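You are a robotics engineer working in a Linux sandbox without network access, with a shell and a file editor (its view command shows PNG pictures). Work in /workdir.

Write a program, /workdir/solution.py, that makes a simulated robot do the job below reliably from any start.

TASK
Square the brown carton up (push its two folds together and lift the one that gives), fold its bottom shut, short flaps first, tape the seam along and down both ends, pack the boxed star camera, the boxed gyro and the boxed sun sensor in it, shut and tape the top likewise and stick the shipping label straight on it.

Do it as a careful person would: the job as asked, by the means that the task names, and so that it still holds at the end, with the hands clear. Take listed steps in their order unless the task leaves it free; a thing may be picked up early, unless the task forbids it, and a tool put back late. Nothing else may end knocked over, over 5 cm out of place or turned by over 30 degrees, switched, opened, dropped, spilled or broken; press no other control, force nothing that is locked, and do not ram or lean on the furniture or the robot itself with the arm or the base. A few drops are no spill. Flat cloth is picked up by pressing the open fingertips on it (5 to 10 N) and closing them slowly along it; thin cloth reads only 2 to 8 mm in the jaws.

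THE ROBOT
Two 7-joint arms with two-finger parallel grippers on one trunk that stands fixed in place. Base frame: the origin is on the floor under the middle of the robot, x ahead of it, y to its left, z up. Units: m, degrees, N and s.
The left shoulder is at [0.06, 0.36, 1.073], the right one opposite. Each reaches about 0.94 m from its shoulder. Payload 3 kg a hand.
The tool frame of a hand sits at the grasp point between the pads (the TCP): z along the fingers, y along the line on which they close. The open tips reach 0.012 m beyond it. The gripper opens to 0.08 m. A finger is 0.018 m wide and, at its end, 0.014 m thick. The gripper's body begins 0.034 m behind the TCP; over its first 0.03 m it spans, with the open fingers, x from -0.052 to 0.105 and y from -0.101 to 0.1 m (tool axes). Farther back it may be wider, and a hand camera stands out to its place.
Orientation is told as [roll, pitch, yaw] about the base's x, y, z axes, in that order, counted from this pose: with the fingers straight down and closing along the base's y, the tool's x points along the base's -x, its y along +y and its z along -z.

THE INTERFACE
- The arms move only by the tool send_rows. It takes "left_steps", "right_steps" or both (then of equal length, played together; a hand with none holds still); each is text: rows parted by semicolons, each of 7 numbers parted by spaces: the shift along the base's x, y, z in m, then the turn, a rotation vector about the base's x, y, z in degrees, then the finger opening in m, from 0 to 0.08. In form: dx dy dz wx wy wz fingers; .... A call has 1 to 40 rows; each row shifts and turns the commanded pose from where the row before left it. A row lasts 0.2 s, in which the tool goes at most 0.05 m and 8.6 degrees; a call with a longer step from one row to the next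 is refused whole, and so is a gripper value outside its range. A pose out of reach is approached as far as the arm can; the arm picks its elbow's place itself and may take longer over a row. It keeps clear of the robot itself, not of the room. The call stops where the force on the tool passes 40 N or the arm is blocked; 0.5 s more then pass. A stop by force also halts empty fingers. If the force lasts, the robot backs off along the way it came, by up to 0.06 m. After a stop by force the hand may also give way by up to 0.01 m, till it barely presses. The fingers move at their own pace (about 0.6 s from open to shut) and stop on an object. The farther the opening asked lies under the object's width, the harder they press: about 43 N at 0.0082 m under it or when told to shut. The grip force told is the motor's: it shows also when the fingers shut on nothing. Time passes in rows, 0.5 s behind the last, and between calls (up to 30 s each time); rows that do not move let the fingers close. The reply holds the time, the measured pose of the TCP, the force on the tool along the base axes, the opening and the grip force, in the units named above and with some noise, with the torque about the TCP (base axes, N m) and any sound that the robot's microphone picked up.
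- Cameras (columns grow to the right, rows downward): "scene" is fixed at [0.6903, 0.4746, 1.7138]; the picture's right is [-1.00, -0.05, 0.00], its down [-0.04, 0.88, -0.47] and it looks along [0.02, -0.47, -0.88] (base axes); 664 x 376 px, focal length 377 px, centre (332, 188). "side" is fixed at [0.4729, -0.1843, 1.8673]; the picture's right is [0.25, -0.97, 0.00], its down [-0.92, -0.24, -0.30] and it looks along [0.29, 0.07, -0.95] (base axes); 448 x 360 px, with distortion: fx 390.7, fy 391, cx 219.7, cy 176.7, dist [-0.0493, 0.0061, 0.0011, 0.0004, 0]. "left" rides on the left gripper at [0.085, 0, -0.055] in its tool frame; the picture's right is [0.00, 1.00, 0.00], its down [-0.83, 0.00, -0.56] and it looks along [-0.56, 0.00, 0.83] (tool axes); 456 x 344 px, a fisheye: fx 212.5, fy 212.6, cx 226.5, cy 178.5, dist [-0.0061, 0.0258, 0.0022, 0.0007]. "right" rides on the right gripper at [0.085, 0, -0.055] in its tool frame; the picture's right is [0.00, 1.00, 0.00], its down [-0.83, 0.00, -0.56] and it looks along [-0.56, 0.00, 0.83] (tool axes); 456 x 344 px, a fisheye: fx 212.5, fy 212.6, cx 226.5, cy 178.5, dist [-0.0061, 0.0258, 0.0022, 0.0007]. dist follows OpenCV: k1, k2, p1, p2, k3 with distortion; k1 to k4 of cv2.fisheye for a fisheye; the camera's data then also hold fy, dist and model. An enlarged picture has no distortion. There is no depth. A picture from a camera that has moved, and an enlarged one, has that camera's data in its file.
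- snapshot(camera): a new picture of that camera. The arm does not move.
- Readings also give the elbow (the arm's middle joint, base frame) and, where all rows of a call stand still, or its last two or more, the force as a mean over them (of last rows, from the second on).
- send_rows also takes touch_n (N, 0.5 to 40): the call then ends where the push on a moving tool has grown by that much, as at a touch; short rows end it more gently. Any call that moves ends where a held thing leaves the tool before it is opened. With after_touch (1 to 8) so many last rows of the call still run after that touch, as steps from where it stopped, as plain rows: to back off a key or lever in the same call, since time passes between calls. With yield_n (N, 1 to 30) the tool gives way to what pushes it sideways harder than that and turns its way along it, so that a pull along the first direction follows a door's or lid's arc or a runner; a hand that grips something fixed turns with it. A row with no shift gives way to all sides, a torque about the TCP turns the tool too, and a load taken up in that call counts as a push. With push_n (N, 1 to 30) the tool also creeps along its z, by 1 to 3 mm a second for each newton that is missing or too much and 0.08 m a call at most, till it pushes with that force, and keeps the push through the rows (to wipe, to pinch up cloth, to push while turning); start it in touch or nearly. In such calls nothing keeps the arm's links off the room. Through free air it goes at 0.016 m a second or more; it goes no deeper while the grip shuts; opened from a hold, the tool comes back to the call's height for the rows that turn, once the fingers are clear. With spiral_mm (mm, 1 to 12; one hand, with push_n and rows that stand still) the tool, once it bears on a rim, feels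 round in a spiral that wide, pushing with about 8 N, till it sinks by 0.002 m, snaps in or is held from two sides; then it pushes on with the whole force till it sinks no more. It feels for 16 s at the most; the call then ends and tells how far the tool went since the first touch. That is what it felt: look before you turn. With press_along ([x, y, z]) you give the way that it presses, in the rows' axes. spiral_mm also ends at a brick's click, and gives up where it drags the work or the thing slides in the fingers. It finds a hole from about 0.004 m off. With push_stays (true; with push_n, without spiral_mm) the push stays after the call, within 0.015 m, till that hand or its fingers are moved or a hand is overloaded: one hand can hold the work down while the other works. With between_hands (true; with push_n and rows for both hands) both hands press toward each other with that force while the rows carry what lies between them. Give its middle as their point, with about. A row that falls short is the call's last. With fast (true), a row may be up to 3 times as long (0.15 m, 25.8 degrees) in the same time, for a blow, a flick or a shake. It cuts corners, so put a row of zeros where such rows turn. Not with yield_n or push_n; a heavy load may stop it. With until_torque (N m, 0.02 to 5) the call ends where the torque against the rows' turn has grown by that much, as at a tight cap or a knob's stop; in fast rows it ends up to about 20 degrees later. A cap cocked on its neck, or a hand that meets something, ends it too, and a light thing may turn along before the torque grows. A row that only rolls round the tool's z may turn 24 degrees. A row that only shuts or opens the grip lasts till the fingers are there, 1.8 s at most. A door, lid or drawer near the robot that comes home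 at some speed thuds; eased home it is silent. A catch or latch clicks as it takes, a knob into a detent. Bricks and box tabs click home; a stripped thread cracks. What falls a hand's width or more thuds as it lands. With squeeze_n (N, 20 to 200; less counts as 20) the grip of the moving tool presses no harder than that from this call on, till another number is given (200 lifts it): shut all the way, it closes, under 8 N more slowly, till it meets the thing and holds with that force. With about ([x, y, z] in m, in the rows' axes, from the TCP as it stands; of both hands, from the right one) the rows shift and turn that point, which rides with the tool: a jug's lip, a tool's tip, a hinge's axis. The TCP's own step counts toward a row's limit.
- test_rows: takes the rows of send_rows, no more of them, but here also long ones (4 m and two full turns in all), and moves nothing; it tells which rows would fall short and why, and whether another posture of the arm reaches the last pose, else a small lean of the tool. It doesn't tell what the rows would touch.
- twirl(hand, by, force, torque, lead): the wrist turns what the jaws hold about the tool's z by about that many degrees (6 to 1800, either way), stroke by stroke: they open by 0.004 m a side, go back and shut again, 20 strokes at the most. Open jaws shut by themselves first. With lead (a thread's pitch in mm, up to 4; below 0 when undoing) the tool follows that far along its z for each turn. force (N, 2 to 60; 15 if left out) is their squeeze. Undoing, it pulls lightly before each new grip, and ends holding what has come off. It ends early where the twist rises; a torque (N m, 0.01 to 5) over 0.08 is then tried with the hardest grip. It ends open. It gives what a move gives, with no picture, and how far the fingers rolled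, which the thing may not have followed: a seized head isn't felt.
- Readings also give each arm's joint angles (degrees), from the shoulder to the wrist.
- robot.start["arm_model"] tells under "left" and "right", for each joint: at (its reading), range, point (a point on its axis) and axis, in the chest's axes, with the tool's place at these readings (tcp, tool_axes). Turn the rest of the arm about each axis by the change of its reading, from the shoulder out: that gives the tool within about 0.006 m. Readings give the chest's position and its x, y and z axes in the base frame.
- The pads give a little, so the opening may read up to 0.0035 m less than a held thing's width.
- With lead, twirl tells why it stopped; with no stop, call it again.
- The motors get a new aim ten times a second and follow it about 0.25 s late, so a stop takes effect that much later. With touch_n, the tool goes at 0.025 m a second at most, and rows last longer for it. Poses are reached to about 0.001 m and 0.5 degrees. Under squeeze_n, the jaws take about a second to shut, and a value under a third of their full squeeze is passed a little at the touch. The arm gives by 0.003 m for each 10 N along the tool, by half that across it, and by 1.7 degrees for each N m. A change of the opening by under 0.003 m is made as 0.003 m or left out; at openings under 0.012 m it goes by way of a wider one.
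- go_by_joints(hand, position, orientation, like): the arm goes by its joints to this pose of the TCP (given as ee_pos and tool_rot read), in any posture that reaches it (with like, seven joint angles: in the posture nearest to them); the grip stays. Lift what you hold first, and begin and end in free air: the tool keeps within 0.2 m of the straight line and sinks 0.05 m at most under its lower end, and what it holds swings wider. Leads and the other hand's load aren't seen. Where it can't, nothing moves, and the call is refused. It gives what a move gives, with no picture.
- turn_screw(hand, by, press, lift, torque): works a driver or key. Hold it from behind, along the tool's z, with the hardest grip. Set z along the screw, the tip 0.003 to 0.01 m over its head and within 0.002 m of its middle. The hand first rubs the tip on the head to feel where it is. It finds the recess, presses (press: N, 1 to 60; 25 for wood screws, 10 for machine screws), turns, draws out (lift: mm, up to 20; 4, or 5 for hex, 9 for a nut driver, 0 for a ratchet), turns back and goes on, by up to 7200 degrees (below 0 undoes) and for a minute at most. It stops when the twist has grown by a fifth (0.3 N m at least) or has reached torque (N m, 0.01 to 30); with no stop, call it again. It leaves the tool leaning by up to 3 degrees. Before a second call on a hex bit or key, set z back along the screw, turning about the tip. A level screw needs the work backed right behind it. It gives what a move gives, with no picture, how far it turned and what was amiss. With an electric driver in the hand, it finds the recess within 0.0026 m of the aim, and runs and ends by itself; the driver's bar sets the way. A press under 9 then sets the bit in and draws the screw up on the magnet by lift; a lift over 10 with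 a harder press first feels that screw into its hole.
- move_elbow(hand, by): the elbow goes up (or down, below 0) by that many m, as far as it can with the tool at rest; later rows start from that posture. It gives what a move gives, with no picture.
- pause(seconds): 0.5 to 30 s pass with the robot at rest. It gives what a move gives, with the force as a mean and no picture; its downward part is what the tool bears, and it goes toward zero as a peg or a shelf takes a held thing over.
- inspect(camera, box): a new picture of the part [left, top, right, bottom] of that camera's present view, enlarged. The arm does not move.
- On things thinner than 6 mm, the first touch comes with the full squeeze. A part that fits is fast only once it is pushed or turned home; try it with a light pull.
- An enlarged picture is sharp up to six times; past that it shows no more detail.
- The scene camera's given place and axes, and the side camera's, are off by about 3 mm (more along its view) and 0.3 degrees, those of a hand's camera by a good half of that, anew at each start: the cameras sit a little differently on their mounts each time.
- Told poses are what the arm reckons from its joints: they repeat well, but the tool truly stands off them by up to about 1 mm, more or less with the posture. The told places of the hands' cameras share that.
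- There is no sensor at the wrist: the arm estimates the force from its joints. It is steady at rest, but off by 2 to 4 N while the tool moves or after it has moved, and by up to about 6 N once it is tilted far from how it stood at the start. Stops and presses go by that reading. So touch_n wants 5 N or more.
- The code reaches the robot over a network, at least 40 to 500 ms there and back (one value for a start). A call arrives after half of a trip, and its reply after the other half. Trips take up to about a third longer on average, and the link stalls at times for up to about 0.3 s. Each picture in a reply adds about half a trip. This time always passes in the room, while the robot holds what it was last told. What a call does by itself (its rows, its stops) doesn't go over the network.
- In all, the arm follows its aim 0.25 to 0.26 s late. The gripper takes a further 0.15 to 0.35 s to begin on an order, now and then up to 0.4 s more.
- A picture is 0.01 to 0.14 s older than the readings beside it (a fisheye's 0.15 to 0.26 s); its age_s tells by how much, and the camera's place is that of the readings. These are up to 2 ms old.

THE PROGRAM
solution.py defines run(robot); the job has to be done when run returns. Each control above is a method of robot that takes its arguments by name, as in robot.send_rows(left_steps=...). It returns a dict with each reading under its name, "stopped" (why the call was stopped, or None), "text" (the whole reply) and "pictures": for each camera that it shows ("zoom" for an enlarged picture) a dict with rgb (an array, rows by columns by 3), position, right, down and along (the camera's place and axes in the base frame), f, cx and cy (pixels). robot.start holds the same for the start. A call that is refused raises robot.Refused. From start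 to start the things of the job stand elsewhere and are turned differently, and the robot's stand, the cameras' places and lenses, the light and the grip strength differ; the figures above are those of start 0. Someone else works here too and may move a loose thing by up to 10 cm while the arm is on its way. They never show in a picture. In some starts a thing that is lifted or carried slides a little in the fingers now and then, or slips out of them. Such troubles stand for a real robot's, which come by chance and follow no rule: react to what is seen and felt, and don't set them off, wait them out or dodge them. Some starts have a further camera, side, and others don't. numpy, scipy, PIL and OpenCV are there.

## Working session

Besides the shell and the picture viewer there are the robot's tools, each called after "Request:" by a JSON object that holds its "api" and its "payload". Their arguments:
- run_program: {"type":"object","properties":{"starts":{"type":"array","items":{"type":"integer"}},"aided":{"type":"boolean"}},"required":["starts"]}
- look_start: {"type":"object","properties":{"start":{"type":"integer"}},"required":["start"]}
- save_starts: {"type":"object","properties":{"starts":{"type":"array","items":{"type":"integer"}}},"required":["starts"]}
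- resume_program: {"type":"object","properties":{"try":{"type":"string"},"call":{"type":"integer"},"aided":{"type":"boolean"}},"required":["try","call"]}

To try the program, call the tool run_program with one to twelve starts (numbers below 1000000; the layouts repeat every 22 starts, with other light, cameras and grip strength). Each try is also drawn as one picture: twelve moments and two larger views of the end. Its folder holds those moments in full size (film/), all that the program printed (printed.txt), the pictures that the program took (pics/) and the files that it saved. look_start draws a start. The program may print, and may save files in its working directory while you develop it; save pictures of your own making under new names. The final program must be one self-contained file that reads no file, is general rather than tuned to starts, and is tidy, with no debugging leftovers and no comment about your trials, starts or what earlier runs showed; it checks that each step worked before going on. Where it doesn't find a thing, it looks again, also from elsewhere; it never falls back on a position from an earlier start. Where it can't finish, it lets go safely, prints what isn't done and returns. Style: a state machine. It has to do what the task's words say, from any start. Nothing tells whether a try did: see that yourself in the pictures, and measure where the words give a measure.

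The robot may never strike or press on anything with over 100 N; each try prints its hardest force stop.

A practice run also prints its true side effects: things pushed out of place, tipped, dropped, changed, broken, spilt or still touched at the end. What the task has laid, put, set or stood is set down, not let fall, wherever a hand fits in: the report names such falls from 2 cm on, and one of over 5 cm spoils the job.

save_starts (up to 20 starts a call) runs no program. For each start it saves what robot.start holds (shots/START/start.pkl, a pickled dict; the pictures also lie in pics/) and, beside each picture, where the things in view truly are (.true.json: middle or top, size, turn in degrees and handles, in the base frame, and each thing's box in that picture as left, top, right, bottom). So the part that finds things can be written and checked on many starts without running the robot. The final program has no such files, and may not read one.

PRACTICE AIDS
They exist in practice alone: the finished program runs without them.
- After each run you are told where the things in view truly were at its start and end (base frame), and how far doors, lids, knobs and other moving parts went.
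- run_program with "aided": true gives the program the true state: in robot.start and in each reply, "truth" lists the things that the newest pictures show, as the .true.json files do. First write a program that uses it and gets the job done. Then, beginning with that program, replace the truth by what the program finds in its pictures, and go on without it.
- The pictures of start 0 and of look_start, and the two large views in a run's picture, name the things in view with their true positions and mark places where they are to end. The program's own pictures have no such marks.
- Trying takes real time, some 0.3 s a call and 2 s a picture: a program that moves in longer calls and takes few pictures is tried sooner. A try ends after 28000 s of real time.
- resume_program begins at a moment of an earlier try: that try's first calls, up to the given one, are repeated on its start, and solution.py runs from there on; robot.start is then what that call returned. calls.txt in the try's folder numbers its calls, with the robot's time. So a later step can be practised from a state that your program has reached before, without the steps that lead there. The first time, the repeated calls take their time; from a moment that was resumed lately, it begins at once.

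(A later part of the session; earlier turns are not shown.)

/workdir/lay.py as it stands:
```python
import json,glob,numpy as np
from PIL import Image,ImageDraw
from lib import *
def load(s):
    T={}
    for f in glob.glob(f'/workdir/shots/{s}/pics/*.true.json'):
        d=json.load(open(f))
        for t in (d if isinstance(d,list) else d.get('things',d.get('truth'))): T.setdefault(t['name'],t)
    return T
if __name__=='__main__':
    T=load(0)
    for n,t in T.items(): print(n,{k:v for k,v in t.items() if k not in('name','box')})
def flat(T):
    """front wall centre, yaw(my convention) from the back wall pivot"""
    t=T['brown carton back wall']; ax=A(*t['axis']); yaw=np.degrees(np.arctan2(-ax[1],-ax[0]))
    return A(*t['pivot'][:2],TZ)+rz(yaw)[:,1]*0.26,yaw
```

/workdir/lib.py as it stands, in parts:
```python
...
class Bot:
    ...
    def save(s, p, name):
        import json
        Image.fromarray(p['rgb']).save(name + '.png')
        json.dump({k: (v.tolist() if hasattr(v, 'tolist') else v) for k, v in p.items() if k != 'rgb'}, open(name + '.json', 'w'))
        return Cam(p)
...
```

```bash
cd /workdir; for r in 018 028 030 031 032 034 038; do echo "=== $r"; cat runs/${r}_start0/solution.py; done
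```

```text
=== 018
import sys; sys.path.insert(0,'/workdir')
from dev import *
@quiet_run
def run(robot):
    b = Bot(robot)
    square(b,A(0.746,0.009,TZ),-2.6,(0.66,0.0))
    b.look('scene',A(0.66,0,0.82),0.25,'s1')
    T=b.truth(True)
    c=A(*T['brown carton']['centre']); M=rz(T['brown carton']['yaw']+90)
    tip(b,A(c[0],c[1],TZ+0.0785),A(0.66,0,TZ+0.1255),35,-55,TZ+0.16,M0=M)
    b.look('scene',A(0.66,0,0.88),0.25,'s2')
    b.look('side',A(0.66,0,0.88),0.25,'s3')
    b.truth(True)
=== 028
import sys; sys.path.insert(0,'/workdir')
from dev import *
@quiet_run
def run(robot):
    b = Bot(robot); K=('k bottom flap','front bottom flap','tape')
    b.snap('scene','s0')
    M=rz(70); d=M[:,1]; s=M[:,0]; O=A(0.6635,-0.051,0.921); r=0.012
    b.cmd['left']=holdpose(O+s*0.055+d*0.03-up*0.007,s,40,0.08,-d)[:2]; b.cmd['right']=gunpose(O+up*(r-0.004),d,10)[:2]
    O=A(0.6655,-0.0515,0.921)
    h2=lambda dz: holdpose(O+s*0.055+d*0.032+up*dz,s,40,0.08,-d)
    G=lambda x,z,al: gunpose(O+d*x+up*z,d,al)
    hl=h2(-0.009)
    def mv(tag,W,**k):
        r=b.go(left=hl,right=W,quiet=True,**k); rep(b,tag,K)
        p,R=b.meas('right'); c=p+R@ROLLER-O; print('      roller',round(c@d,4),round(c[2],4),round(c@s,4),b.q('right').round(),b.last['right_grip_width'],b.last['right_wrist_torque'],[l for l in r['text'].split('\n') if 'heard' in l])
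    mv('top',[G(0.05,r-0.005,-25)],v=0.08)
    mv('top',[G(0.09,r-0.006,-55)],v=0.08)
    mv('top',[G(0.106,r-0.006,-75)],v=0.08)
    mv('c1',[G(0.118,0.005,-80),G(0.128,-0.002,-82)],v=0.03)
    mv('c2',[G(0.130,-0.012,-85)],v=0.02)
    mv('in',[G(0.123,-0.012,-85)],v=0.02)
    mv('down',[G(0.123,-0.025,-85)],v=0.03)
    mv('down',[G(0.123,-0.04,-85)],v=0.03)
    mv('down',[G(0.123,-0.06,-85)],v=0.03)
    for al in (-55,-45,-35,-25):
        mv(f'tilt {al}',G(0.126+max(0,(al+45))*0.0004,-0.06,al),v=0.1,w=25)
    mv('pull',G(0.16,-0.07,-25),v=0.04)
    mv('away',[G(0.2,0.0,-20),off(G(0.1,0.1,-10),-s*0.2)],v=0.15)
    b.go(left=[h2(0.02),off(h2(0.06),s*0.05)],quiet=True); rep(b,'free',K)
    b.go(left=[holdpose(O+d*0.15+up*0.1,d,20,0.08,s),holdpose(O+d*0.15+up*0.02,d,20,0.08,s)],quiet=True)
    b.look('left',O+d*0.11-up*0.03,0.1,'s2')
=== 030
import sys; sys.path.insert(0,'/workdir')
from dev import *
@quiet_run
def run(robot):
    b = Bot(robot); K=('top flap',)
    b.go(left=(A(0.6,0.3,1.1),rpy(0,0,0),0.03),quiet=True)
    M=rz(-7); G=A(0.76,-0.35,0.769)+M@A(-0.037,-0.0165,0)
    gunback(b,G,-7); b.snap('scene','s0'); b.truth(True)
    tip(b,A(0.666,-0.051,0.866),A(0.68,-0.03,TZ+0.1135),30,-60,TZ+0.185,half=0.0785,M0=rz(-20))
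    b.look('scene',A(0.66,0,0.88),0.25,'s1'); b.truth(True)
    tip(b,A(0.68-0.025,-0.03,TZ+0.1135),A(0.68,-0.03,TZ+0.0825),35,-55,TZ+0.175,half=0.0785)
    b.look('scene',A(0.66,0,0.88),0.25,'s2'); b.truth(True)
=== 031
import sys; sys.path.insert(0,'/workdir')
from dev import *
@quiet_run
def run(robot):
    b = Bot(robot); K=('k top flap','front top flap')
    b.snap('scene','s0')
    O=A(0.680,-0.032,0.8395); M=rz(88)
    def mv(L,v=0.08,**k): b.go(left=[splaypose(O,M,1,*x) for x in L],right=[splaypose(O,M,-1,*x) for x in L],v=v,quiet=True,**k)
    b.go(left=off(splaypose(O,M,1,0,0.055,20,0.012),A(0,0.05,0.08)),right=off(splaypose(O,M,-1,0,0.055,20,0.012),A(0,-0.05,0.08)),quiet=True)
    b.go(left=off(splaypose(O,M,1,0,0.055,20,0.016),up*0.04),right=off(splaypose(O,M,-1,0,0.055,20,0.016),up*0.04),quiet=True); rep(b,'over',K)
    mv([(0,0.055,20,0.016)]); rep(b,'in',K); b.show()
    for be in (20,40,55,65):
        mv([(be,0.055,20)],v=0.04); rep(b,f'{be}',K)
    b.look('scene',O,0.25,'s1')
    b.upd(robot.pause(seconds=4))
    mv([(45,0.055,20),(30,0.06,20)],v=0.06); rep(b,'back',K)
    b.go(left=off(b.cmd['left']+(0.06,),up*0.06),right=off(b.cmd['right']+(0.06,),up*0.06),quiet=True)
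    b.go(left=(A(0.61,0.3,1.0),lean(-6,30),0.08),right=(A(0.65,-0.4,1.0),lean(60,30),0.08),quiet=True); rep(b,'away',K)
    b.look('scene',O,0.25,'s2')
    def pack(h,P,top,yp,yq,across,zfloor,name):
        G=A(P[0],P[1],top-0.005)
        b.go(**{h:(G+up*0.08,lean(yp,30),0.08)},quiet=True); b.look(h,G,0.1,name+'0')
        b.go(**{h:(G,None,0.08)},v=0.1,quiet=True); b.go(**{h:(G,None,0.0)},hold=3,quiet=True)
        b.go(**{h:(G+up*0.25,None,0.0)},quiet=True); b.show('lift',[h])
        Q=A(*(O+M[:,0]*across)[:2],zfloor+top-TZ-0.005)
        swing(b,h,A(Q[0],Q[1],1.0),yp,yq,30,30); b.show('above',[h]); b.look(h,Q,0.2,name+'1')
        ax=b.cmd[h][1][:,2]
        b.go(**{h:(Q+up*0.012,None,0.0)},v=0.08,quiet=True); b.show('low',[h]); rep(b,'low',K)
        b.go(**{h:(Q-up*0.004,None,0.0)},touch_n=6,quiet=True); b.show('down',[h])
        b.look('scene',O,0.25,name+'2')
        b.go(**{h:(None,None,0.08)},hold=3,quiet=True); b.go(**{h:(A(Q[0],Q[1],1.0),None,0.08)},v=0.1,quiet=True); b.show('up',[h]); b.truth(('boxed','inside','top flap'))
    pack('left',(0.612,0.324),0.78,-6,-92,0.03,TZ+0.005,'g')
    swing(b,'left',A(0.6,0.22,1.0),-92,90,30,30)
    pack('left',(0.602,0.224),0.772,0,88,-0.034,TZ+0.008,'u')
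    b.go(left=(A(0.6,0.3,1.05),None,0.08),quiet=True)
    pack('right',(0.8,-0.554),0.782,157,-92,0.02,TZ+0.044,'c')
    b.go(right=(A(0.6,-0.3,1.05),None,0.08),quiet=True)
    b.look('scene',O,0.25,'s3')
=== 032
import sys; sys.path.insert(0,'/workdir')
from dev import *
@quiet_run
def run(robot):
    b = Bot(robot); K=('top flap',)
    b.snap('scene','s0')
    O=A(0.680,-0.032,0.8395); M=rz(88)
    h='right'; G=A(0.8,-0.554,0.777)
    b.go(right=(G+up*0.08,lean(157,22),0.08),quiet=True)
    b.go(**{h:(G,None,0.08)},v=0.1,quiet=True); b.go(**{h:(G,None,0.0)},hold=3,quiet=True)
    b.go(**{h:(G+up*0.25,None,0.0)},quiet=True); b.show('lift',[h])
    swing(b,h,A(0.55,-0.35,1.02),157,100,22,22); swing(b,h,A(0.55,-0.3,1.02),100,-92,22,22)
    Q=A(*(O+M[:,0]*0.018)[:2],TZ+0.044+0.037)
    b.go(right=(A(Q[0],Q[1],1.0),None,0.0))
    b.go(**{h:(Q+up*0.012,None,0.0)},v=0.08,quiet=True); b.show('low',[h]); rep(b,'low',K)
    b.go(**{h:(Q-up*0.004,None,0.0)},touch_n=6,quiet=True); b.show('down',[h])
    b.go(**{h:(None,None,0.07)},hold=3,quiet=True); b.go(**{h:(A(Q[0],Q[1],1.0),None,0.07)},v=0.1,quiet=True); b.show('up',[h]); b.truth(('boxed',))
    b.go(right=(A(0.6,-0.3,1.05),lean(-45,0),0.08),quiet=True)
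    b.look('scene',O,0.25,'s1')
    # un-splay
    def mv(L,v=0.08,**k): b.go(left=[longpose(O,M,1,*x) for x in L],right=[longpose(O,M,-1,*x) for x in L],v=v,quiet=True,**k)
    b.go(left=(A(0.6,0.3,1.05),lean(0,0),0.08),right=(A(0.6,-0.3,1.05),lean(30,0),0.08),quiet=True)
    b.go(left=off(longpose(O,M,1,-35,0.06,50,0.03),up*0.07),right=off(longpose(O,M,-1,-35,0.06,50,0.03),up*0.07),quiet=True); b.show()
    mv([(-35,0.062,55,0.015)]); rep(b,'at',K)
    for be,t in ((-20,45),(0,35),(20,30),(35,30)):
        mv([(be,0.06,t)],v=0.05); rep(b,f'{be}',K)
        mv([(be-35,0.06,t+10)],v=0.08); rep(b,f'   rest',K)
    b.go(left=(A(0.6,0.3,1.05),lean(0,0),0.08),right=(A(0.6,-0.3,1.05),lean(30,0),0.08),quiet=True)
    b.look('scene',O,0.25,'s2')
=== 034
import sys; sys.path.insert(0,'/workdir')
from dev import *
@quiet_run
def run(robot):
    b = Bot(robot); K=('top flap',)
    b.snap('scene','s0')
    r=b.upd(robot.go_by_joints(hand='right',position=[0.55,-0.3,1.05],orientation=[0,0,0],like=[0,20,20,115,0,70,10])); b.cmd['right']=b.meas('right')
    O=A(0.680,-0.032,0.8395)
    b.go(left=(A(0.57,0.1,1.05),rpy(0,0,88),0.04),quiet=True)
    drag(b,'left',O,88,A(0.66,0,0.8395),0,A(0,1,0),0.11,0,0,1)
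    O=A(0.66,0,0.8395)
    shortflaps(b,O,np.eye(3),K); b.look('scene',O,0.2,'s2'); rep(b,'rest',K)
    b.go(left=(A(0.6,0.3,1.05),rpy(0,0,0),0.08),right=(A(0.52,-0.2,1.05),rpy(0,0,60),0.08),quiet=True)
    O1=A(0.663,-0.05,0.8395); drag(b,'right',O,0,O1,70,A(-1,0,0),0.075,0.004,35,1)
    b.go(right=(A(0.6,-0.3,1.05),rpy(0,0,100),0.08),left=(A(0.6,0.25,1.05),rpy(0,0,-60),0.08),quiet=True)
    longflaps(b,O1,rz(70),K)
    b.go(left=(A(0.6,0.25,1.05),rpy(0,0,-45),0.08),right=(A(0.6,-0.3,1.05),rpy(0,0,70),0.08),quiet=True)
    b.look('scene',O,0.2,'s3'); b.truth(True)
    M=rz(-7); G=A(0.761,-0.351,0.769)+M@A(-0.037,-0.0165,0)
    b.go(right=[(G+up*0.2,rpy(0,0,-7),0.05),(G+up*0.05,None,None)],quiet=True); b.go(right=(G,None,None),v=0.06,quiet=True)
    b.go(right=(G,None,0),hold=4,quiet=True); b.show('grip',['right'])
    b.go(right=(G+up*0.3,None,0),quiet=True)
=== 038
import sys; sys.path.insert(0,'/workdir')
from dev import *
@quiet_run
def run(robot):
    b = Bot(robot); K=('k top flap','front top flap')
    b.snap('scene','s0')
    O=A(0.6635,-0.051,0.847)
    tape(b,O,rz(70),K)
    joints(b,'left',A(0.6,0.35,1.1),rpy(0,0,0),[-16,1,22,121,0,58,7])
    G=A(0.761,-0.351,0.769)+rz(-7)@A(-0.037,-0.0165,0)
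    joints(b,'right',A(0.65,-0.36,1.1),rpy(0,0,-7),[0,20,0,110,0,60,10])
    gunback(b,G,-7); b.look('scene',O,0.16,'s1')
    L=A(0.844,0.329,0.815); a=rz(24)[:,0]; H=L-a*0.019
    p,R,_=pinchpose(H-a*0.07+up*0.05,a,40,0.03)
    joints(b,'left',p,R,[1,46,4,94,-116,27,43])
    b.go(left=pinchpose(H-a*0.06+up*0.006,a,40,0.04),v=0.1,quiet=True)
    b.go(left=pinchpose(H-a*0.016+up*0.006,a,40,0.04),v=0.04,quiet=True); b.look('left',H,0.05,'s2')
    T=H+(-a*C(40)+up*S(40))*0.022
    b.go(left=pinchpose(T,a,40,0.02),v=0.03); b.look('left',H,0.05,'s3')
    b.go(left=pinchpose(T,a,40,0.0),hold=4); b.look('left',H,0.05,'s4'); b.truth(('label',))
    b.go(left=[pinchpose(T-a*0.04+up*0.005,a,40,0.0),pinchpose(T-a*0.12+up*0.06,a,38,0.0)],v=0.05); b.truth(('label',))
```

```bash
cd /workdir; python lay.py; cat laymap.py; cat mont.py; ls shots/0 shots/0/pics; for s in $(seq 0 21); do echo -n "$s:"; ls shots/$s/pics | grep -c side; done | tr '\n' ' '
```

```text
brown carton {'centre': [0.746, 0.009, 0.742], 'size': [0.22, 0.101, 0.004], 'yaw': -93.0, 'tilt': 0, 'foot_top_z': [0.74, 0.743]}
boxed star camera {'centre': [0.8, -0.554, 0.761], 'size': [0.095, 0.052, 0.042], 'yaw': -23.0, 'tilt': 0, 'foot_top_z': [0.74, 0.782]}
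brown carton inside {'top': [0.701, 0.011, 0.818], 'size': [0.208, 0.138], 'yaw': -93.0}
boxed gyro {'centre': [0.612, 0.324, 0.76], 'size': [0.075, 0.052, 0.04], 'yaw': -6.0, 'tilt': 0, 'foot_top_z': [0.74, 0.78]}
boxed sun sensor {'centre': [0.602, 0.224, 0.756], 'size': [0.07, 0.045, 0.032], 'yaw': -90.0, 'tilt': 0, 'foot_top_z': [0.74, 0.772]}
shipping label {'centre': [0.844, 0.329, 0.815], 'size': [0.076, 0.114, 0.0], 'yaw': -66.0, 'tilt': 0, 'foot_top_z': [0.814, 0.816]}
brown carton back bottom flap {'centre': [0.65, -0.137, 0.751], 'handles': [[0.619, -0.171, 0.751]], 'moves': 'turns', 'axis': [-0.04, -1.0, 0.0], 'pivot': [0.689, -0.139, 0.751], 'now': 0.0, 'shut_open': [90.0, 0.0]}
brown carton back wall {'centre': [0.739, -0.141, 0.751], 'moves': 'turns', 'axis': [-1.0, 0.04, 0.0], 'pivot': [0.734, -0.251, 0.749], 'now': 178.0, 'shut_open': [90.0, 0.0]}
brown carton front bottom flap {'centre': [0.657, 0.013, 0.742], 'handles': [[0.629, 0.05, 0.742]], 'moves': 'turns', 'axis': [0.04, 1.0, 0.0], 'pivot': [0.695, 0.011, 0.742], 'now': 0.0, 'shut_open': [90.0, 0.0]}
brown carton left bottom flap {'centre': [0.663, 0.048, 0.748], 'handles': [[0.632, 0.025, 0.749]], 'moves': 'turns', 'axis': [-0.04, -1.0, 0.03], 'pivot': [0.701, 0.046, 0.748], 'now': 0.0, 'shut_open': [90.0, 0.0]}
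label feeder {'centre': [0.868, 0.339, 0.777], 'size': [0.12, 0.118, 0.075], 'yaw': -66.0, 'tilt': 0, 'foot_top_z': [0.74, 0.815]}
red tape gun {'centre': [0.76, -0.35, 0.769], 'size': [0.307, 0.125, 0.058], 'yaw': -7.0, 'tilt': 0, 'foot_top_z': [0.74, 0.798], 'handles': [[0.665, -0.355, 0.769]]}
brown carton left wall {'centre': [0.747, 0.044, 0.748], 'moves': 'turns', 'axis': [-1.0, 0.04, 0.0], 'pivot': [0.744, -0.031, 0.749], 'now': 2.0, 'shut_open': [90.0, 0.0]}
brown carton back top flap {'centre': [0.828, -0.145, 0.751], 'handles': [[0.858, -0.146, 0.751]], 'moves': 'turns', 'axis': [0.04, 1.0, 0.0], 'pivot': [0.79, -0.143, 0.751], 'now': 0.0, 'shut_open': [90.0, 0.0]}
from lay import *
k=380; W,H=int(1.3*k),int(0.62*k)
im=Image.new('RGB',(W*4,H*6),'white'); d=ImageDraw.Draw(im)
for s in range(22):
    T=load(s); ox,oy=(s%4)*W,(s//4)*H
    f=lambda p:(ox+W/2-p[1]*k,oy+H-(p[0]-0.48)*k)
    d.rectangle([ox,oy,ox+W-1,oy+H-1],outline='black'); d.text((ox+3,oy+3),str(s),fill='black')
    d.line([f((0.524,0.65)),f((0.524,-0.65))],fill='gray')
    for y in np.arange(-0.6,0.61,0.1): d.line([f((0.5,y)),f((0.52,y))],fill='gray')
    for x in np.arange(0.6,1.01,0.1): d.line([f((x,0.65)),f((x,0.63))],fill='gray')
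    d.line([f((0.48,0)),f((0.55,0))],fill='black')
    def rect(c,sx,sy,yaw,col,o=(0,0)):
        M=rz(yaw)[:2,:2]; d.polygon([f(np.array(c[:2])+M@(A(a*sx/2,b*sy/2)+o)) for a,b in((-1,-1),(1,-1),(1,1),(-1,1))],outline=col)
    for n,col in(('boxed star camera','green'),('boxed gyro','blue'),('boxed sun sensor','orange'),('label feeder','black'),('shipping label','magenta'),('red tape gun','red')):
        if n in T: t=T[n]; rect(t['centre'],*t['size'][:2],t['yaw'],col)
    c,yaw=flat(T); rect(c,0.37,0.251,yaw-90,'brown',(0.075,0))
im.save('v/a.png')
import sys
from PIL import Image, ImageDraw
def mont(files, out, cols=2, scale=1.0, label=True):
    ims=[Image.open(f).convert('RGB') for f in files]
    ims=[m.resize((int(m.width*scale),int(m.height*scale)),Image.LANCZOS) for m in ims]
    w=max(m.width for m in ims); h=max(m.height for m in ims)
    rows=(len(ims)+cols-1)//cols
    W=Image.new('RGB',(w*cols,h*rows))
    d=ImageDraw.Draw(W)
    for i,m in enumerate(ims):
        W.paste(m,((i%cols)*w,(i//cols)*h))
        if label: d.text(((i%cols)*w+3,(i//cols)*h+3),files[i].split('/')[-1],fill=(255,255,0))
    W.save(out)
if __name__=='__main__':
    mont(sys.argv[4:],sys.argv[1],int(sys.argv[2]),float(sys.argv[3]))
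shots/0:
pics
start.pkl

shots/0/pics:
000_left.json
000_left.png
000_left.true.json
000_right.json
000_right.png
000_right.true.json
000_scene.json
000_scene.png
000_scene.true.json
000_side.json
000_side.png
000_side.true.json
0:3 1:3 2:3 3:3 4:3 5:3 6:3 7:3 8:3 9:3 10:3 11:3 12:3 13:3 14:3 15:3 16:3 17:3 18:3 19:3 20:3 21:3 
```

View /workdir/start0/pics/000_scene.png

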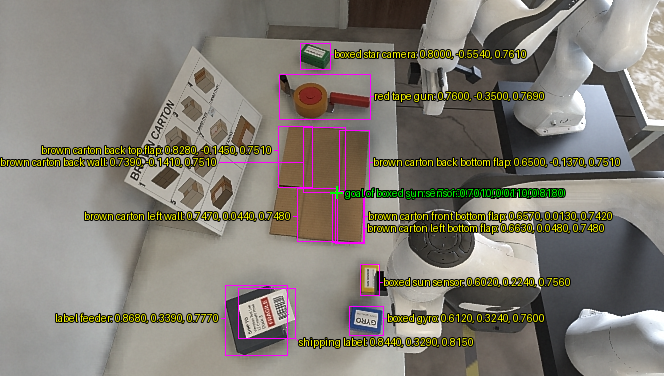

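Request:
{"api": "save_starts", "payload": {"starts": [22,23,24,25,26,27,28,29,30,31,32,33,34,35,36,37,38,39,40,41]}}

```text
shots/22: start.pkl, pics/000_scene.true.json, pics/000_right.true.json, pics/000_left.true.json, pics/000_side.true.json
shots/23: start.pkl, pics/000_scene.true.json, pics/000_right.true.json, pics/000_left.true.json, pics/000_side.true.json
shots/24: start.pkl, pics/000_scene.true.json, pics/000_right.true.json, pics/000_left.true.json, pics/000_side.true.json
shots/25: start.pkl, pics/000_scene.true.json, pics/000_right.true.json, pics/000_left.true.json, pics/000_side.true.json
shots/26: start.pkl, pics/000_scene.true.json, pics/000_right.true.json, pics/000_left.true.json, pics/000_side.true.json
shots/27: start.pkl, pics/000_scene.true.json, pics/000_right.true.json, pics/000_left.true.json, pics/000_side.true.json
shots/28: start.pkl, pics/000_scene.true.json, pics/000_right.true.json, pics/000_left.true.json, pics/000_side.true.json
shots/29: start.pkl, pics/000_scene.true.json, pics/000_right.true.json, pics/000_left.true.json, pics/000_side.true.json
shots/30: start.pkl, pics/000_scene.true.json, pics/000_right.true.json, pics/000_left.true.json, pics/000_side.true.json
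shots/31: start.pkl, pics/000_scene.true.json, pics/000_right.true.json, pics/000_left.true.json, pics/000_side.true.json
shots/32: start.pkl, pics/000_scene.true.json, pics/000_right.true.json, pics/000_left.true.json, pics/000_side.true.json
shots/33: start.pkl, pics/000_scene.true.json, pics/000_right.true.json, pics/000_left.true.json, pics/000_side.true.json
shots/34: start.pkl, pics/000_scene.true.json, pics/000_right.true.json, pics/000_left.true.json, pics/000_side.true.json
shots/35: start.pkl, pics/000_scene.true.json, pics/000_right.true.json, pics/000_left.true.json, pics/000_side.true.json
shots/36: start.pkl, pics/000_scene.true.json, pics/000_right.true.json, pics/000_left.true.json, pics/000_side.true.json
shots/37: start.pkl, pics/000_scene.true.json, pics/000_right.true.json, pics/000_left.true.json, pics/000_side.true.json
shots/38: start.pkl, pics/000_scene.true.json, pics/000_right.true.json, pics/000_left.true.json, pics/000_side.true.json
shots/39: start.pkl, pics/000_scene.true.json, pics/000_right.true.json, pics/000_left.true.json, pics/000_side.true.json
shots/40: start.pkl, pics/000_scene.true.json, pics/000_right.true.json, pics/000_left.true.json, pics/000_side.true.json
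shots/41: start.pkl, pics/000_scene.true.json, pics/000_right.true.json, pics/000_left.true.json, pics/000_side.true.json
```

Request:
{"api": "save_starts", "payload": {"starts": [42,43,1001,2002,3003,4004,5005,6006,7007,8008,90009,100010,200011,300012,400013,500014,600015,700016,800017,900018]}}

```text
shots/42: start.pkl, pics/000_scene.true.json, pics/000_right.true.json, pics/000_left.true.json, pics/000_side.true.json
shots/43: start.pkl, pics/000_scene.true.json, pics/000_right.true.json, pics/000_left.true.json, pics/000_side.true.json
shots/1001: start.pkl, pics/000_scene.true.json, pics/000_right.true.json, pics/000_left.true.json, pics/000_side.true.json
shots/2002: start.pkl, pics/000_scene.true.json, pics/000_right.true.json, pics/000_left.true.json, pics/000_side.true.json
shots/3003: start.pkl, pics/000_scene.true.json, pics/000_right.true.json, pics/000_left.true.json, pics/000_side.true.json
shots/4004: start.pkl, pics/000_scene.true.json, pics/000_right.true.json, pics/000_left.true.json, pics/000_side.true.json
shots/5005: start.pkl, pics/000_scene.true.json, pics/000_right.true.json, pics/000_left.true.json, pics/000_side.true.json
shots/6006: start.pkl, pics/000_scene.true.json, pics/000_right.true.json, pics/000_left.true.json, pics/000_side.true.json
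shots/7007: start.pkl, pics/000_scene.true.json, pics/000_right.true.json, pics/000_left.true.json, pics/000_side.true.json
shots/8008: start.pkl, pics/000_scene.true.json, pics/000_right.true.json, pics/000_left.true.json, pics/000_side.true.json
shots/90009: start.pkl, pics/000_scene.true.json, pics/000_right.true.json, pics/000_left.true.json, pics/000_side.true.json
shots/100010: start.pkl, pics/000_scene.true.json, pics/000_right.true.json, pics/000_left.true.json, pics/000_side.true.json
shots/200011: start.pkl, pics/000_scene.true.json, pics/000_right.true.json, pics/000_left.true.json, pics/000_side.true.json
shots/300012: start.pkl, pics/000_scene.true.json, pics/000_right.true.json, pics/000_left.true.json, pics/000_side.true.json
shots/400013: start.pkl, pics/000_scene.true.json, pics/000_right.true.json, pics/000_left.true.json, pics/000_side.true.json
shots/500014: start.pkl, pics/000_scene.true.json, pics/000_right.true.json, pics/000_left.true.json, pics/000_side.true.json
shots/600015: start.pkl, pics/000_scene.true.json, pics/000_right.true.json, pics/000_left.true.json, pics/000_side.true.json
shots/700016: start.pkl, pics/000_scene.true.json, pics/000_right.true.json, pics/000_left.true.json, pics/000_side.true.json
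shots/800017: start.pkl, pics/000_scene.true.json, pics/000_right.true.json, pics/000_left.true.json, pics/000_side.true.json
shots/900018: start.pkl, pics/000_scene.true.json, pics/000_right.true.json, pics/000_left.true.json, pics/000_side.true.json
```

```bash
cd /workdir; python laymap.py; nproc; free -g
```

```text
2
               total        used        free      shared  buff/cache   available
Mem:               3           0           3           0           0           3
Swap:              0           0           0
```

View /workdir/v/a.png

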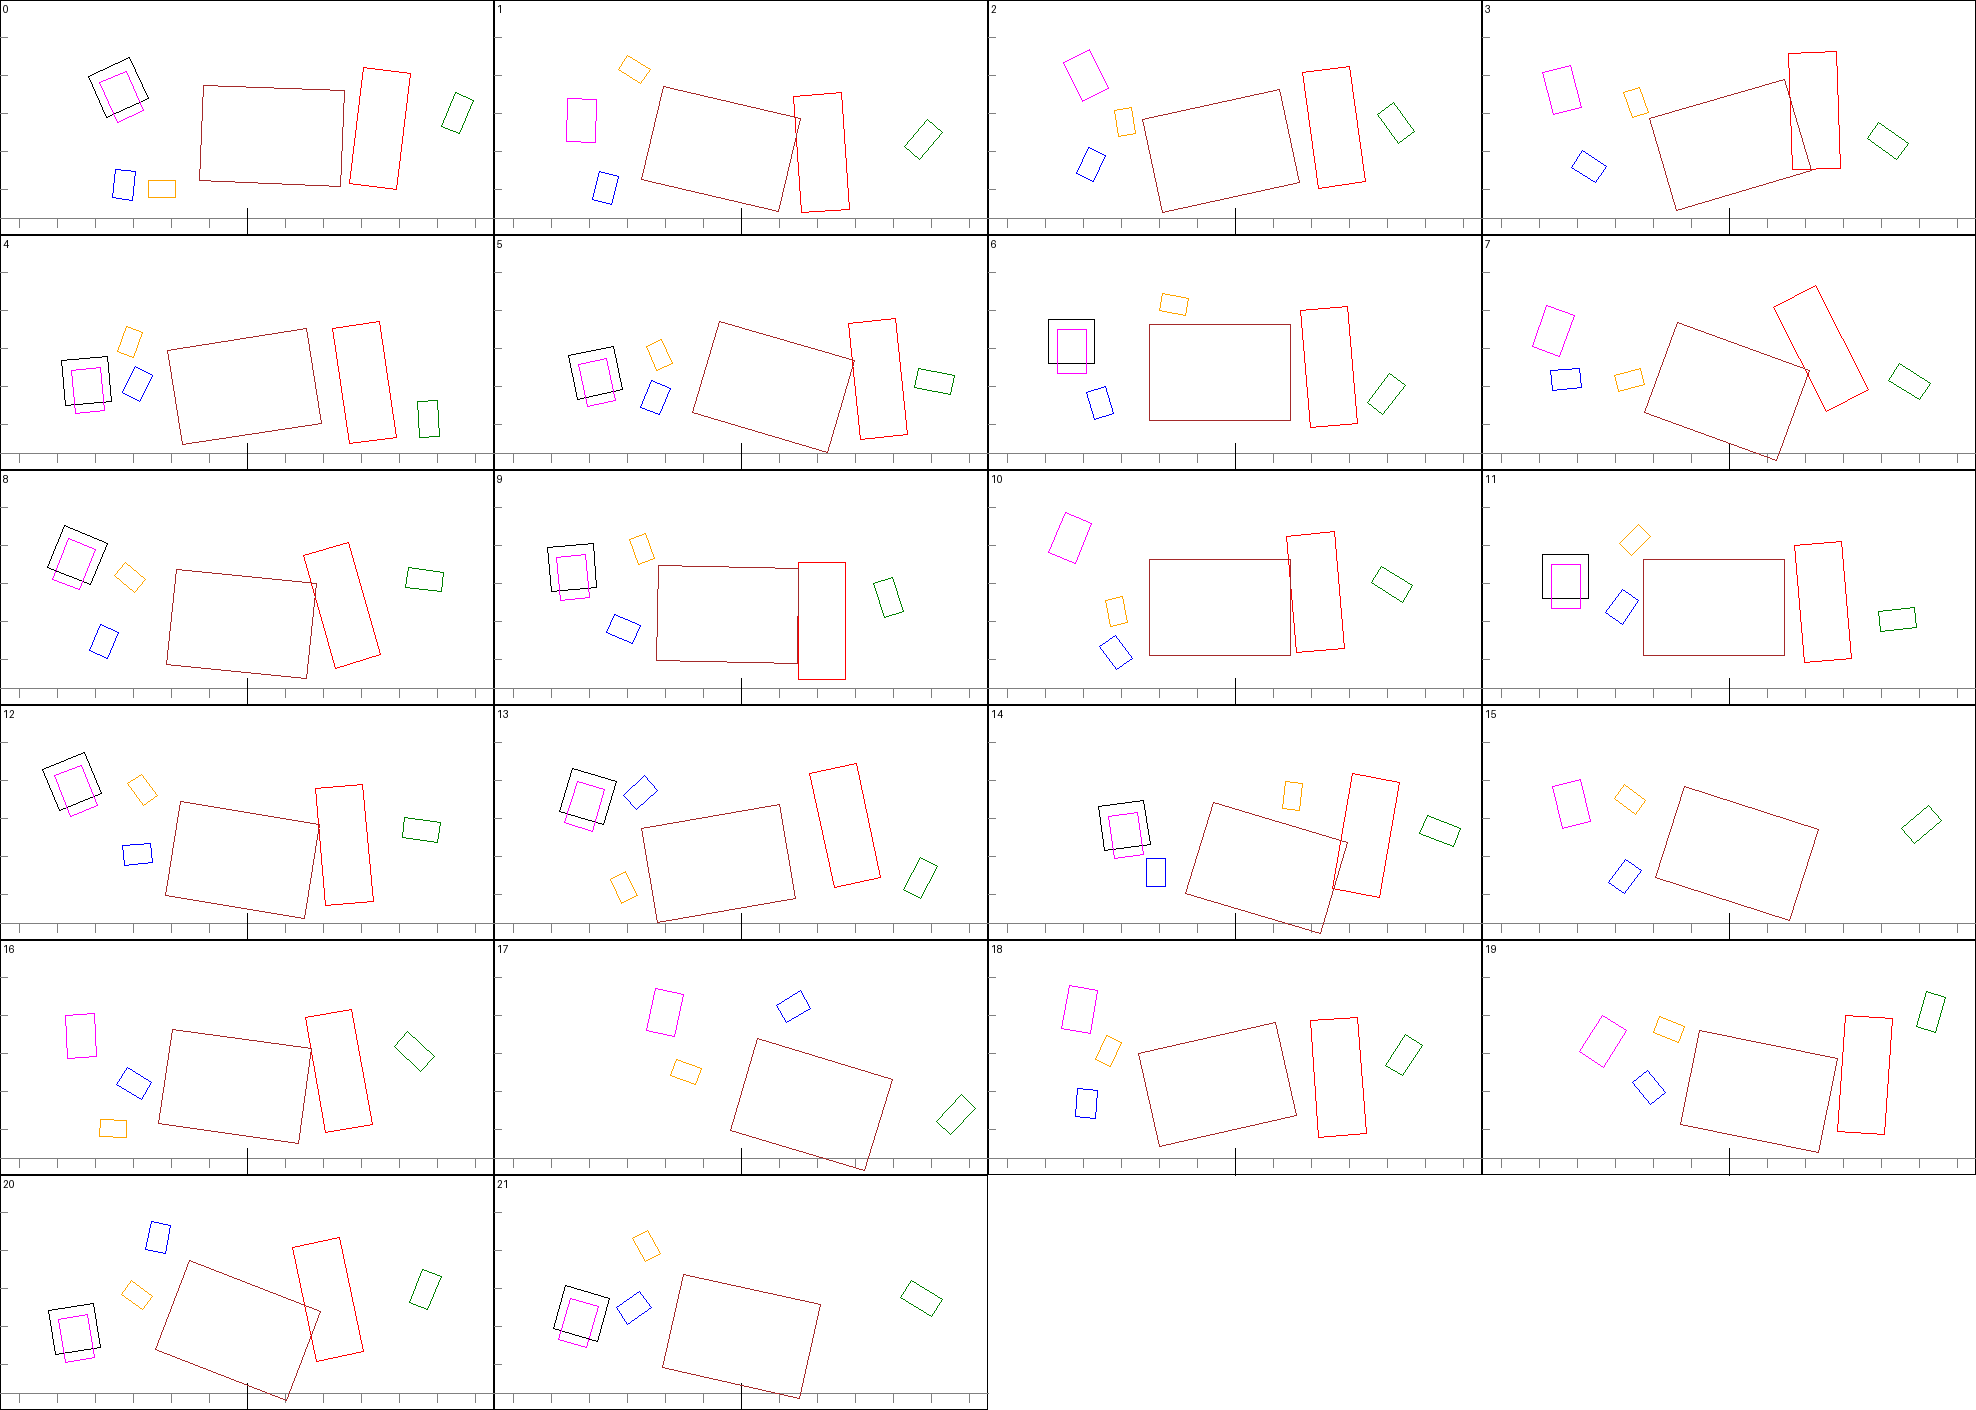

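```bash
cd /workdir; cat > t10.py <<'E'
from lib import *
import glob
from PIL import Image
S_=sorted(int(p.split('/')[-1]) for p in glob.glob('shots/*'))
ims=[]
for s in S_:
    d=pickle.load(open(f'shots/{s}/start.pkl','rb'))
    P=d['pictures']; p=P['scene']
    print(s,s%22,list(P),np.round(p['position'],2),np.round(p['along'],2),p['rgb'].shape[:2],round(p['f']),p.get('dist') is not None,'| side',np.round(P['side']['position'],2) if 'side' in P else None,P['side']['rgb'].shape[:2],round(P['side']['f']),'| L',P['left']['rgb'].shape[:2],round(P['left']['f']),P['left'].get('model'),d['chest position'][2])
E
python t10.py | cut -c1-220
```

```text
0 0 ['scene', 'right', 'left', 'side'] [0.69 0.47 1.71] [ 0.02 -0.47 -0.88] (376, 664) 377 False | side [ 0.47 -0.18  1.87] (360, 448) 391 | L (344, 456) 212 fisheye 1.0732
1 1 ['scene', 'right', 'left', 'side'] [0.71 0.72 1.53] [-0.06 -0.63 -0.77] (376, 664) 405 False | side [0.39 0.06 1.84] (360, 448) 372 | L (344, 456) 212 fisheye 1.0729
2 2 ['scene', 'right', 'left', 'side'] [0.62 0.86 1.4 ] [ 0.19 -0.76 -0.63] (376, 664) 516 False | side [0.42 0.28 1.84] (360, 448) 458 | L (344, 456) 212 fisheye 1.073
3 3 ['scene', 'right', 'left', 'side'] [0.46 0.84 1.74] [ 0.22 -0.61 -0.76] (376, 664) 516 False | side [0.35 0.14 1.99] (360, 448) 428 | L (344, 456) 212 fisheye 1.073
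4 4 ['scene', 'right', 'left', 'side'] [0.62 0.7  1.56] [ 0.17 -0.58 -0.79] (376, 664) 452 False | side [ 0.19 -0.08  2.14] (360, 448) 458 | L (344, 456) 212 fisheye 1.073
5 5 ['scene', 'right', 'left', 'side'] [0.48 0.72 1.43] [ 0.32 -0.67 -0.67] (376, 664) 458 False | side [0.73 0.03 1.88] (360, 448) 277 | L (344, 456) 212 fisheye 1.0731
6 6 ['scene', 'right', 'left', 'side'] [ 0.23 -0.64  1.39] [ 0.46  0.64 -0.61] (376, 664) 427 False | side [ 0.48 -0.15  1.81] (360, 448) 404 | L (344, 456) 212 fisheye 1.073
7 7 ['scene', 'right', 'left', 'side'] [0.23 0.73 1.77] [ 0.44 -0.47 -0.77] (376, 664) 516 False | side [0.42 0.12 2.04] (360, 448) 406 | L (344, 456) 212 fisheye 1.073
8 8 ['scene', 'right', 'left', 'side'] [ 0.45 -0.77  1.54] [ 0.31  0.63 -0.71] (376, 664) 452 False | side [ 0.43 -0.08  1.9 ] (360, 448) 391 | L (344, 456) 212 fisheye 1.073
9 9 ['scene', 'right', 'left', 'side'] [0.94 0.61 1.63] [-0.21 -0.47 -0.86] (376, 664) 385 False | side [ 0.45 -0.13  1.83] (360, 448) 461 | L (344, 456) 212 fisheye 1.073
10 10 ['scene', 'right', 'left', 'side'] [ 0.46 -0.61  1.66] [ 0.29  0.52 -0.81] (376, 664) 433 False | side [0.43 0.15 1.87] (360, 448) 391 | L (344, 456) 212 fisheye 1.073
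11 11 ['scene', 'right', 'left', 'side'] [0.42 0.7  1.98] [ 0.24 -0.46 -0.86] (376, 664) 516 False | side [ 0.55 -0.09  1.86] (360, 448) 416 | L (344, 456) 212 fisheye 1.0731
12 12 ['scene', 'right', 'left', 'side'] [1.05 0.73 2.03] [-0.22 -0.42 -0.88] (376, 664) 503 False | side [ 0.42 -0.03  1.92] (360, 448) 394 | L (344, 456) 212 fisheye 1.073
13 13 ['scene', 'right', 'left', 'side'] [0.5  0.56 1.7 ] [ 0.25 -0.46 -0.86] (376, 664) 513 False | side [ 0.38 -0.08  1.86] (360, 448) 396 | L (344, 456) 212 fisheye 1.0731
14 14 ['scene', 'right', 'left', 'side'] [0.8  0.55 1.56] [-0.09 -0.58 -0.81] (376, 664) 405 False | side [ 0.55 -0.08  1.84] (360, 448) 373 | L (344, 456) 212 fisheye 1.0728
15 15 ['scene', 'right', 'left', 'side'] [0.38 0.93 1.64] [ 0.3  -0.69 -0.65] (376, 664) 516 False | side [0.42 0.07 2.06] (360, 448) 428 | L (344, 456) 212 fisheye 1.073
16 16 ['scene', 'right', 'left', 'side'] [0.51 0.83 1.39] [ 0.32 -0.72 -0.61] (376, 664) 508 False | side [0.55 0.25 1.85] (360, 448) 406 | L (344, 456) 212 fisheye 1.0731
17 17 ['scene', 'right', 'left', 'side'] [ 0.34 -0.81  1.58] [ 0.37  0.52 -0.77] (376, 664) 434 False | side [ 0.48 -0.02  1.86] (360, 448) 393 | L (344, 456) 212 fisheye 1.073
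18 18 ['scene', 'right', 'left', 'side'] [0.24 0.73 1.79] [ 0.43 -0.47 -0.77] (376, 664) 516 False | side [0.84 0.16 2.05] (360, 448) 327 | L (344, 456) 212 fisheye 1.0731
19 19 ['scene', 'right', 'left', 'side'] [ 0.49 -0.66  1.68] [ 0.33  0.47 -0.82] (376, 664) 487 False | side [0.55 0.05 1.87] (360, 448) 380 | L (344, 456) 212 fisheye 1.0729
20 20 ['scene', 'right', 'left', 'side'] [0.57 0.82 1.42] [ 0.2  -0.72 -0.67] (376, 664) 463 False | side [0.32 0.16 2.17] (360, 448) 458 | L (344, 456) 212 fisheye 1.073
21 21 ['scene', 'right', 'left', 'side'] [ 0.56 -0.69  1.61] [ 0.2   0.54 -0.82] (376, 664) 395 False | side [0.38 0.22 2.18] (360, 448) 458 | L (344, 456) 212 fisheye 1.0731
22 0 ['scene', 'right', 'left', 'side'] [0.89 0.64 1.54] [-0.14 -0.61 -0.78] (376, 664) 402 False | side [ 0.35 -0.08  1.83] (360, 448) 386 | L (344, 456) 212 fisheye 1.0731
23 1 ['scene', 'right', 'left', 'side'] [0.3  0.02 2.18] [ 0.3  -0.03 -0.95] (376, 664) 516 False | side [ 1.   -0.08  1.84] (360, 448) 362 | L (344, 456) 212 fisheye 1.073
24 2 ['scene', 'right', 'left', 'side'] [0.62 1.16 1.58] [ 0.07 -0.81 -0.59] (376, 664) 516 False | side [0.69 0.12 1.91] (360, 448) 284 | L (344, 456) 212 fisheye 1.073
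25 3 ['scene', 'right', 'left', 'side'] [ 1.1  -0.57  1.62] [-0.36  0.55 -0.75] (376, 664) 387 False | side [ 0.19 -0.08  2.19] (360, 448) 458 | L (344, 456) 212 fisheye 1.0732
26 4 ['scene', 'right', 'left', 'side'] [0.52 0.63 1.61] [ 0.23 -0.53 -0.82] (376, 664) 430 False | side [ 0.42 -0.03  1.85] (360, 448) 374 | L (344, 456) 212 fisheye 1.0729
27 5 ['scene', 'right', 'left', 'side'] [0.49 0.92 1.63] [ 0.19 -0.71 -0.68] (376, 664) 516 False | side [0.21 0.2  2.33] (360, 448) 458 | L (344, 456) 212 fisheye 1.0731
28 6 ['scene', 'right', 'left', 'side'] [0.47 0.77 1.41] [ 0.34 -0.69 -0.64] (376, 664) 513 False | side [0.48 0.1  1.82] (360, 448) 378 | L (344, 456) 212 fisheye 1.073
29 7 ['scene', 'right', 'left', 'side'] [ 0.24 -0.77  1.46] [ 0.41  0.68 -0.62] (376, 664) 415 False | side [0.41 0.01 1.91] (360, 448) 373 | L (344, 456) 212 fisheye 1.0729
30 8 ['scene', 'right', 'left', 'side'] [-0.03  0.76  2.07] [ 0.51 -0.4  -0.76] (376, 664) 516 False | side [0.31 0.14 2.01] (360, 448) 432 | L (344, 456) 212 fisheye 1.0729
31 9 ['scene', 'right', 'left', 'side'] [0.47 0.14 1.84] [ 0.23 -0.05 -0.97] (376, 664) 510 False | side [ 0.81 -0.38  2.15] (360, 448) 457 | L (344, 456) 212 fisheye 1.073
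32 10 ['scene', 'right', 'left', 'side'] [ 0.33 -0.61  1.73] [ 0.34  0.5  -0.79] (376, 664) 489 False | side [0.33 0.21 2.  ] (360, 448) 453 | L (344, 456) 212 fisheye 1.0732
33 11 ['scene', 'right', 'left', 'side'] [0.71 0.83 1.37] [ 0.01 -0.77 -0.63] (376, 664) 470 False | side [0.51 0.05 1.85] (360, 448) 373 | L (344, 456) 212 fisheye 1.0729
34 12 ['scene', 'right', 'left', 'side'] [0.46 0.65 1.69] [ 0.35 -0.49 -0.8 ] (376, 664) 516 False | side [ 0.46 -0.01  1.93] (360, 448) 389 | L (344, 456) 212 fisheye 1.073
35 13 ['scene', 'right', 'left', 'side'] [ 0.1  -0.94  1.71] [ 0.38  0.64 -0.67] (376, 664) 516 False | side [ 0.21 -0.02  2.17] (360, 448) 458 | L (344, 456) 212 fisheye 1.0729
36 14 ['scene', 'right', 'left', 'side'] [ 0.53 -0.14  1.84] [ 0.17  0.01 -0.99] (376, 664) 453 False | side [ 0.26 -0.66  1.56] (360, 448) 430 | L (344, 456) 212 fisheye 1.0729
37 15 ['scene', 'right', 'left', 'side'] [0.97 0.61 1.63] [-0.2  -0.5  -0.84] (376, 664) 374 False | side [ 0.28 -0.15  2.18] (360, 448) 458 | L (344, 456) 212 fisheye 1.0729
38 16 ['scene', 'right', 'left', 'side'] [0.36 1.06 1.64] [ 0.33 -0.71 -0.62] (376, 664) 516 False | side [0.36 0.04 2.2 ] (360, 448) 458 | L (344, 456) 212 fisheye 1.0729
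39 17 ['scene', 'right', 'left', 'side'] [ 0.55 -0.74  1.7 ] [ 0.19  0.45 -0.87] (376, 664) 386 False | side [ 0.51 -0.16  1.88] (360, 448) 410 | L (344, 456) 212 fisheye 1.0731
40 18 ['scene', 'right', 'left', 'side'] [0.34 1.08 1.63] [ 0.31 -0.73 -0.61] (376, 664) 516 False | side [0.34 0.03 1.86] (360, 448) 408 | L (344, 456) 212 fisheye 1.073
41 19 ['scene', 'right', 'left', 'side'] [ 0.87 -0.82  1.54] [-0.13  0.65 -0.75] (376, 664) 341 False | side [-0.27  1.31  2.34] (360, 448) 458 | L (344, 456) 212 fisheye 1.0731
42 20 ['scene', 'right', 'left', 'side'] [0.46 0.77 1.45] [ 0.24 -0.68 -0.69] (376, 664) 465 False | side [ 0.55 -0.16  1.86] (360, 448) 421 | L (344, 456) 212 fisheye 1.0731
43 21 ['scene', 'right', 'left', 'side'] [0.26 0.94 1.55] [ 0.36 -0.72 -0.59] (376, 664) 516 False | side [0.2  0.13 1.96] (360, 448) 441 | L (344, 456) 212 fisheye 1.0731
1001 11 ['scene', 'right', 'left', 'side'] [ 0.15 -0.84  2.31] [ 0.32  0.44 -0.84] (376, 664) 516 False | side [ 0.46 -0.32  1.8 ] (360, 448) 348 | L (344, 456) 212 fisheye 1.073
2002 0 ['scene', 'right', 'left', 'side'] [0.48 0.47 1.68] [ 0.31 -0.39 -0.86] (376, 664) 412 False | side [0.35 0.12 2.18] (360, 448) 458 | L (344, 456) 212 fisheye 1.073
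3003 11 ['scene', 'right', 'left', 'side'] [ 0.54 -0.62  1.64] [ 0.22  0.49 -0.84] (376, 664) 384 False | side [ 0.55 -0.05  1.86] (360, 448) 392 | L (344, 456) 212 fisheye 1.0729
4004 0 ['scene', 'right', 'left', 'side'] [-0.27 -1.2   1.82] [ 0.57  0.6  -0.56] (376, 664) 516 False | side [ 0.51 -0.15  1.88] (360, 448) 392 | L (344, 456) 212 fisheye 1.0732
5005 11 ['scene', 'right', 'left', 'side'] [ 0.49 -0.61  1.63] [ 0.26  0.48 -0.84] (376, 664) 389 False | side [ 0.39 -0.01  1.82] (360, 448) 380 | L (344, 456) 212 fisheye 1.073
6006 0 ['scene', 'right', 'left', 'side'] [ 0.02 -0.92  1.71] [ 0.52  0.56 -0.64] (376, 664) 516 False | side [ 0.39 -0.14  1.84] (360, 448) 392 | L (344, 456) 212 fisheye 1.0731
7007 11 ['scene', 'right', 'left', 'side'] [0.37 1.07 1.56] [ 0.27 -0.77 -0.58] (376, 664) 516 False | side [ 0.34 -0.11  1.8 ] (360, 448) 396 | L (344, 456) 212 fisheye 1.0731
8008 0 ['scene', 'right', 'left', 'side'] [0.63 0.67 1.52] [ 0.19 -0.63 -0.75] (376, 664) 425 False | side [ 0.53 -0.04  1.88] (360, 448) 369 | L (344, 456) 212 fisheye 1.0729
90009 7 ['scene', 'right', 'left', 'side'] [0.85 0.74 1.61] [-0.08 -0.59 -0.81] (376, 664) 382 False | side [ 0.23 -0.11  2.22] (360, 448) 458 | L (344, 456) 212 fisheye 1.0729
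100010 20 ['scene', 'right', 'left', 'side'] [0.14 1.38 1.76] [ 0.34 -0.76 -0.55] (376, 664) 516 False | side [0.69 0.07 1.89] (360, 448) 386 | L (344, 456) 212 fisheye 1.0731
200011 9 ['scene', 'right', 'left', 'side'] [0.55 0.82 1.44] [ 0.27 -0.71 -0.65] (376, 664) 516 False | side [-0.08  1.24  1.85] (360, 448) 458 | L (344, 456) 212 fisheye 1.0729
300012 20 ['scene', 'right', 'left', 'side'] [0.57 0.79 1.45] [ 0.14 -0.7  -0.7 ] (376, 664) 443 False | side [ 0.52 -0.02  1.87] (360, 448) 371 | L (344, 456) 212 fisheye 1.073
400013 9 ['scene', 'right', 'left', 'side'] [0.57 0.65 1.63] [ 0.13 -0.55 -0.83] (376, 664) 445 False | side [ 0.03 -0.6   1.24] (360, 448) 390 | L (344, 456) 212 fisheye 1.073
500014 20 ['scene', 'right', 'left', 'side'] [ 0.31 -0.64  1.53] [ 0.39  0.57 -0.72] (376, 664) 450 False | side [0.56 0.35 1.81] (360, 448) 336 | L (344, 456) 212 fisheye 1.0728
600015 9 ['scene', 'right', 'left', 'side'] [0.72 0.83 1.43] [-0.05 -0.72 -0.69] (376, 664) 459 False | side [ 0.29 -0.04  2.16] (360, 448) 458 | L (344, 456) 212 fisheye 1.073
700016 20 ['scene', 'right', 'left', 'side'] [0.95 0.64 1.6 ] [-0.21 -0.55 -0.81] (376, 664) 385 False | side [0.51 0.18 1.85] (360, 448) 415 | L (344, 456) 212 fisheye 1.073
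800017 9 ['scene', 'right', 'left', 'side'] [ 0.21 -0.89  1.73] [ 0.39  0.62 -0.67] (376, 664) 516 False | side [ 0.43 -0.16  1.83] (360, 448) 458 | L (344, 456) 212 fisheye 1.0731
900018 20 ['scene', 'right', 'left', 'side'] [0.35 0.5  1.66] [ 0.38 -0.39 -0.84] (376, 664) 436 False | side [0.34 0.14 2.18] (360, 448) 458 | L (344, 456) 212 fisheye 1.0729
```

```bash
cd /workdir; python - <<'E'
from PIL import Image, ImageDraw
S=[1,2,3,5,6,8,12,17,23,25,30,35]
W=Image.new('RGB',(664*3,376*4)); d=ImageDraw.Draw(W)
for i,s in enumerate(S):
    W.paste(Image.open(f'shots/{s}/pics/000_scene.png'),((i%3)*664,(i//3)*376)); d.text(((i%3)*664+3,(i//3)*376+3),str(s),fill='yellow')
W.save('v/a.png')
E
```

```text
(no output)
```

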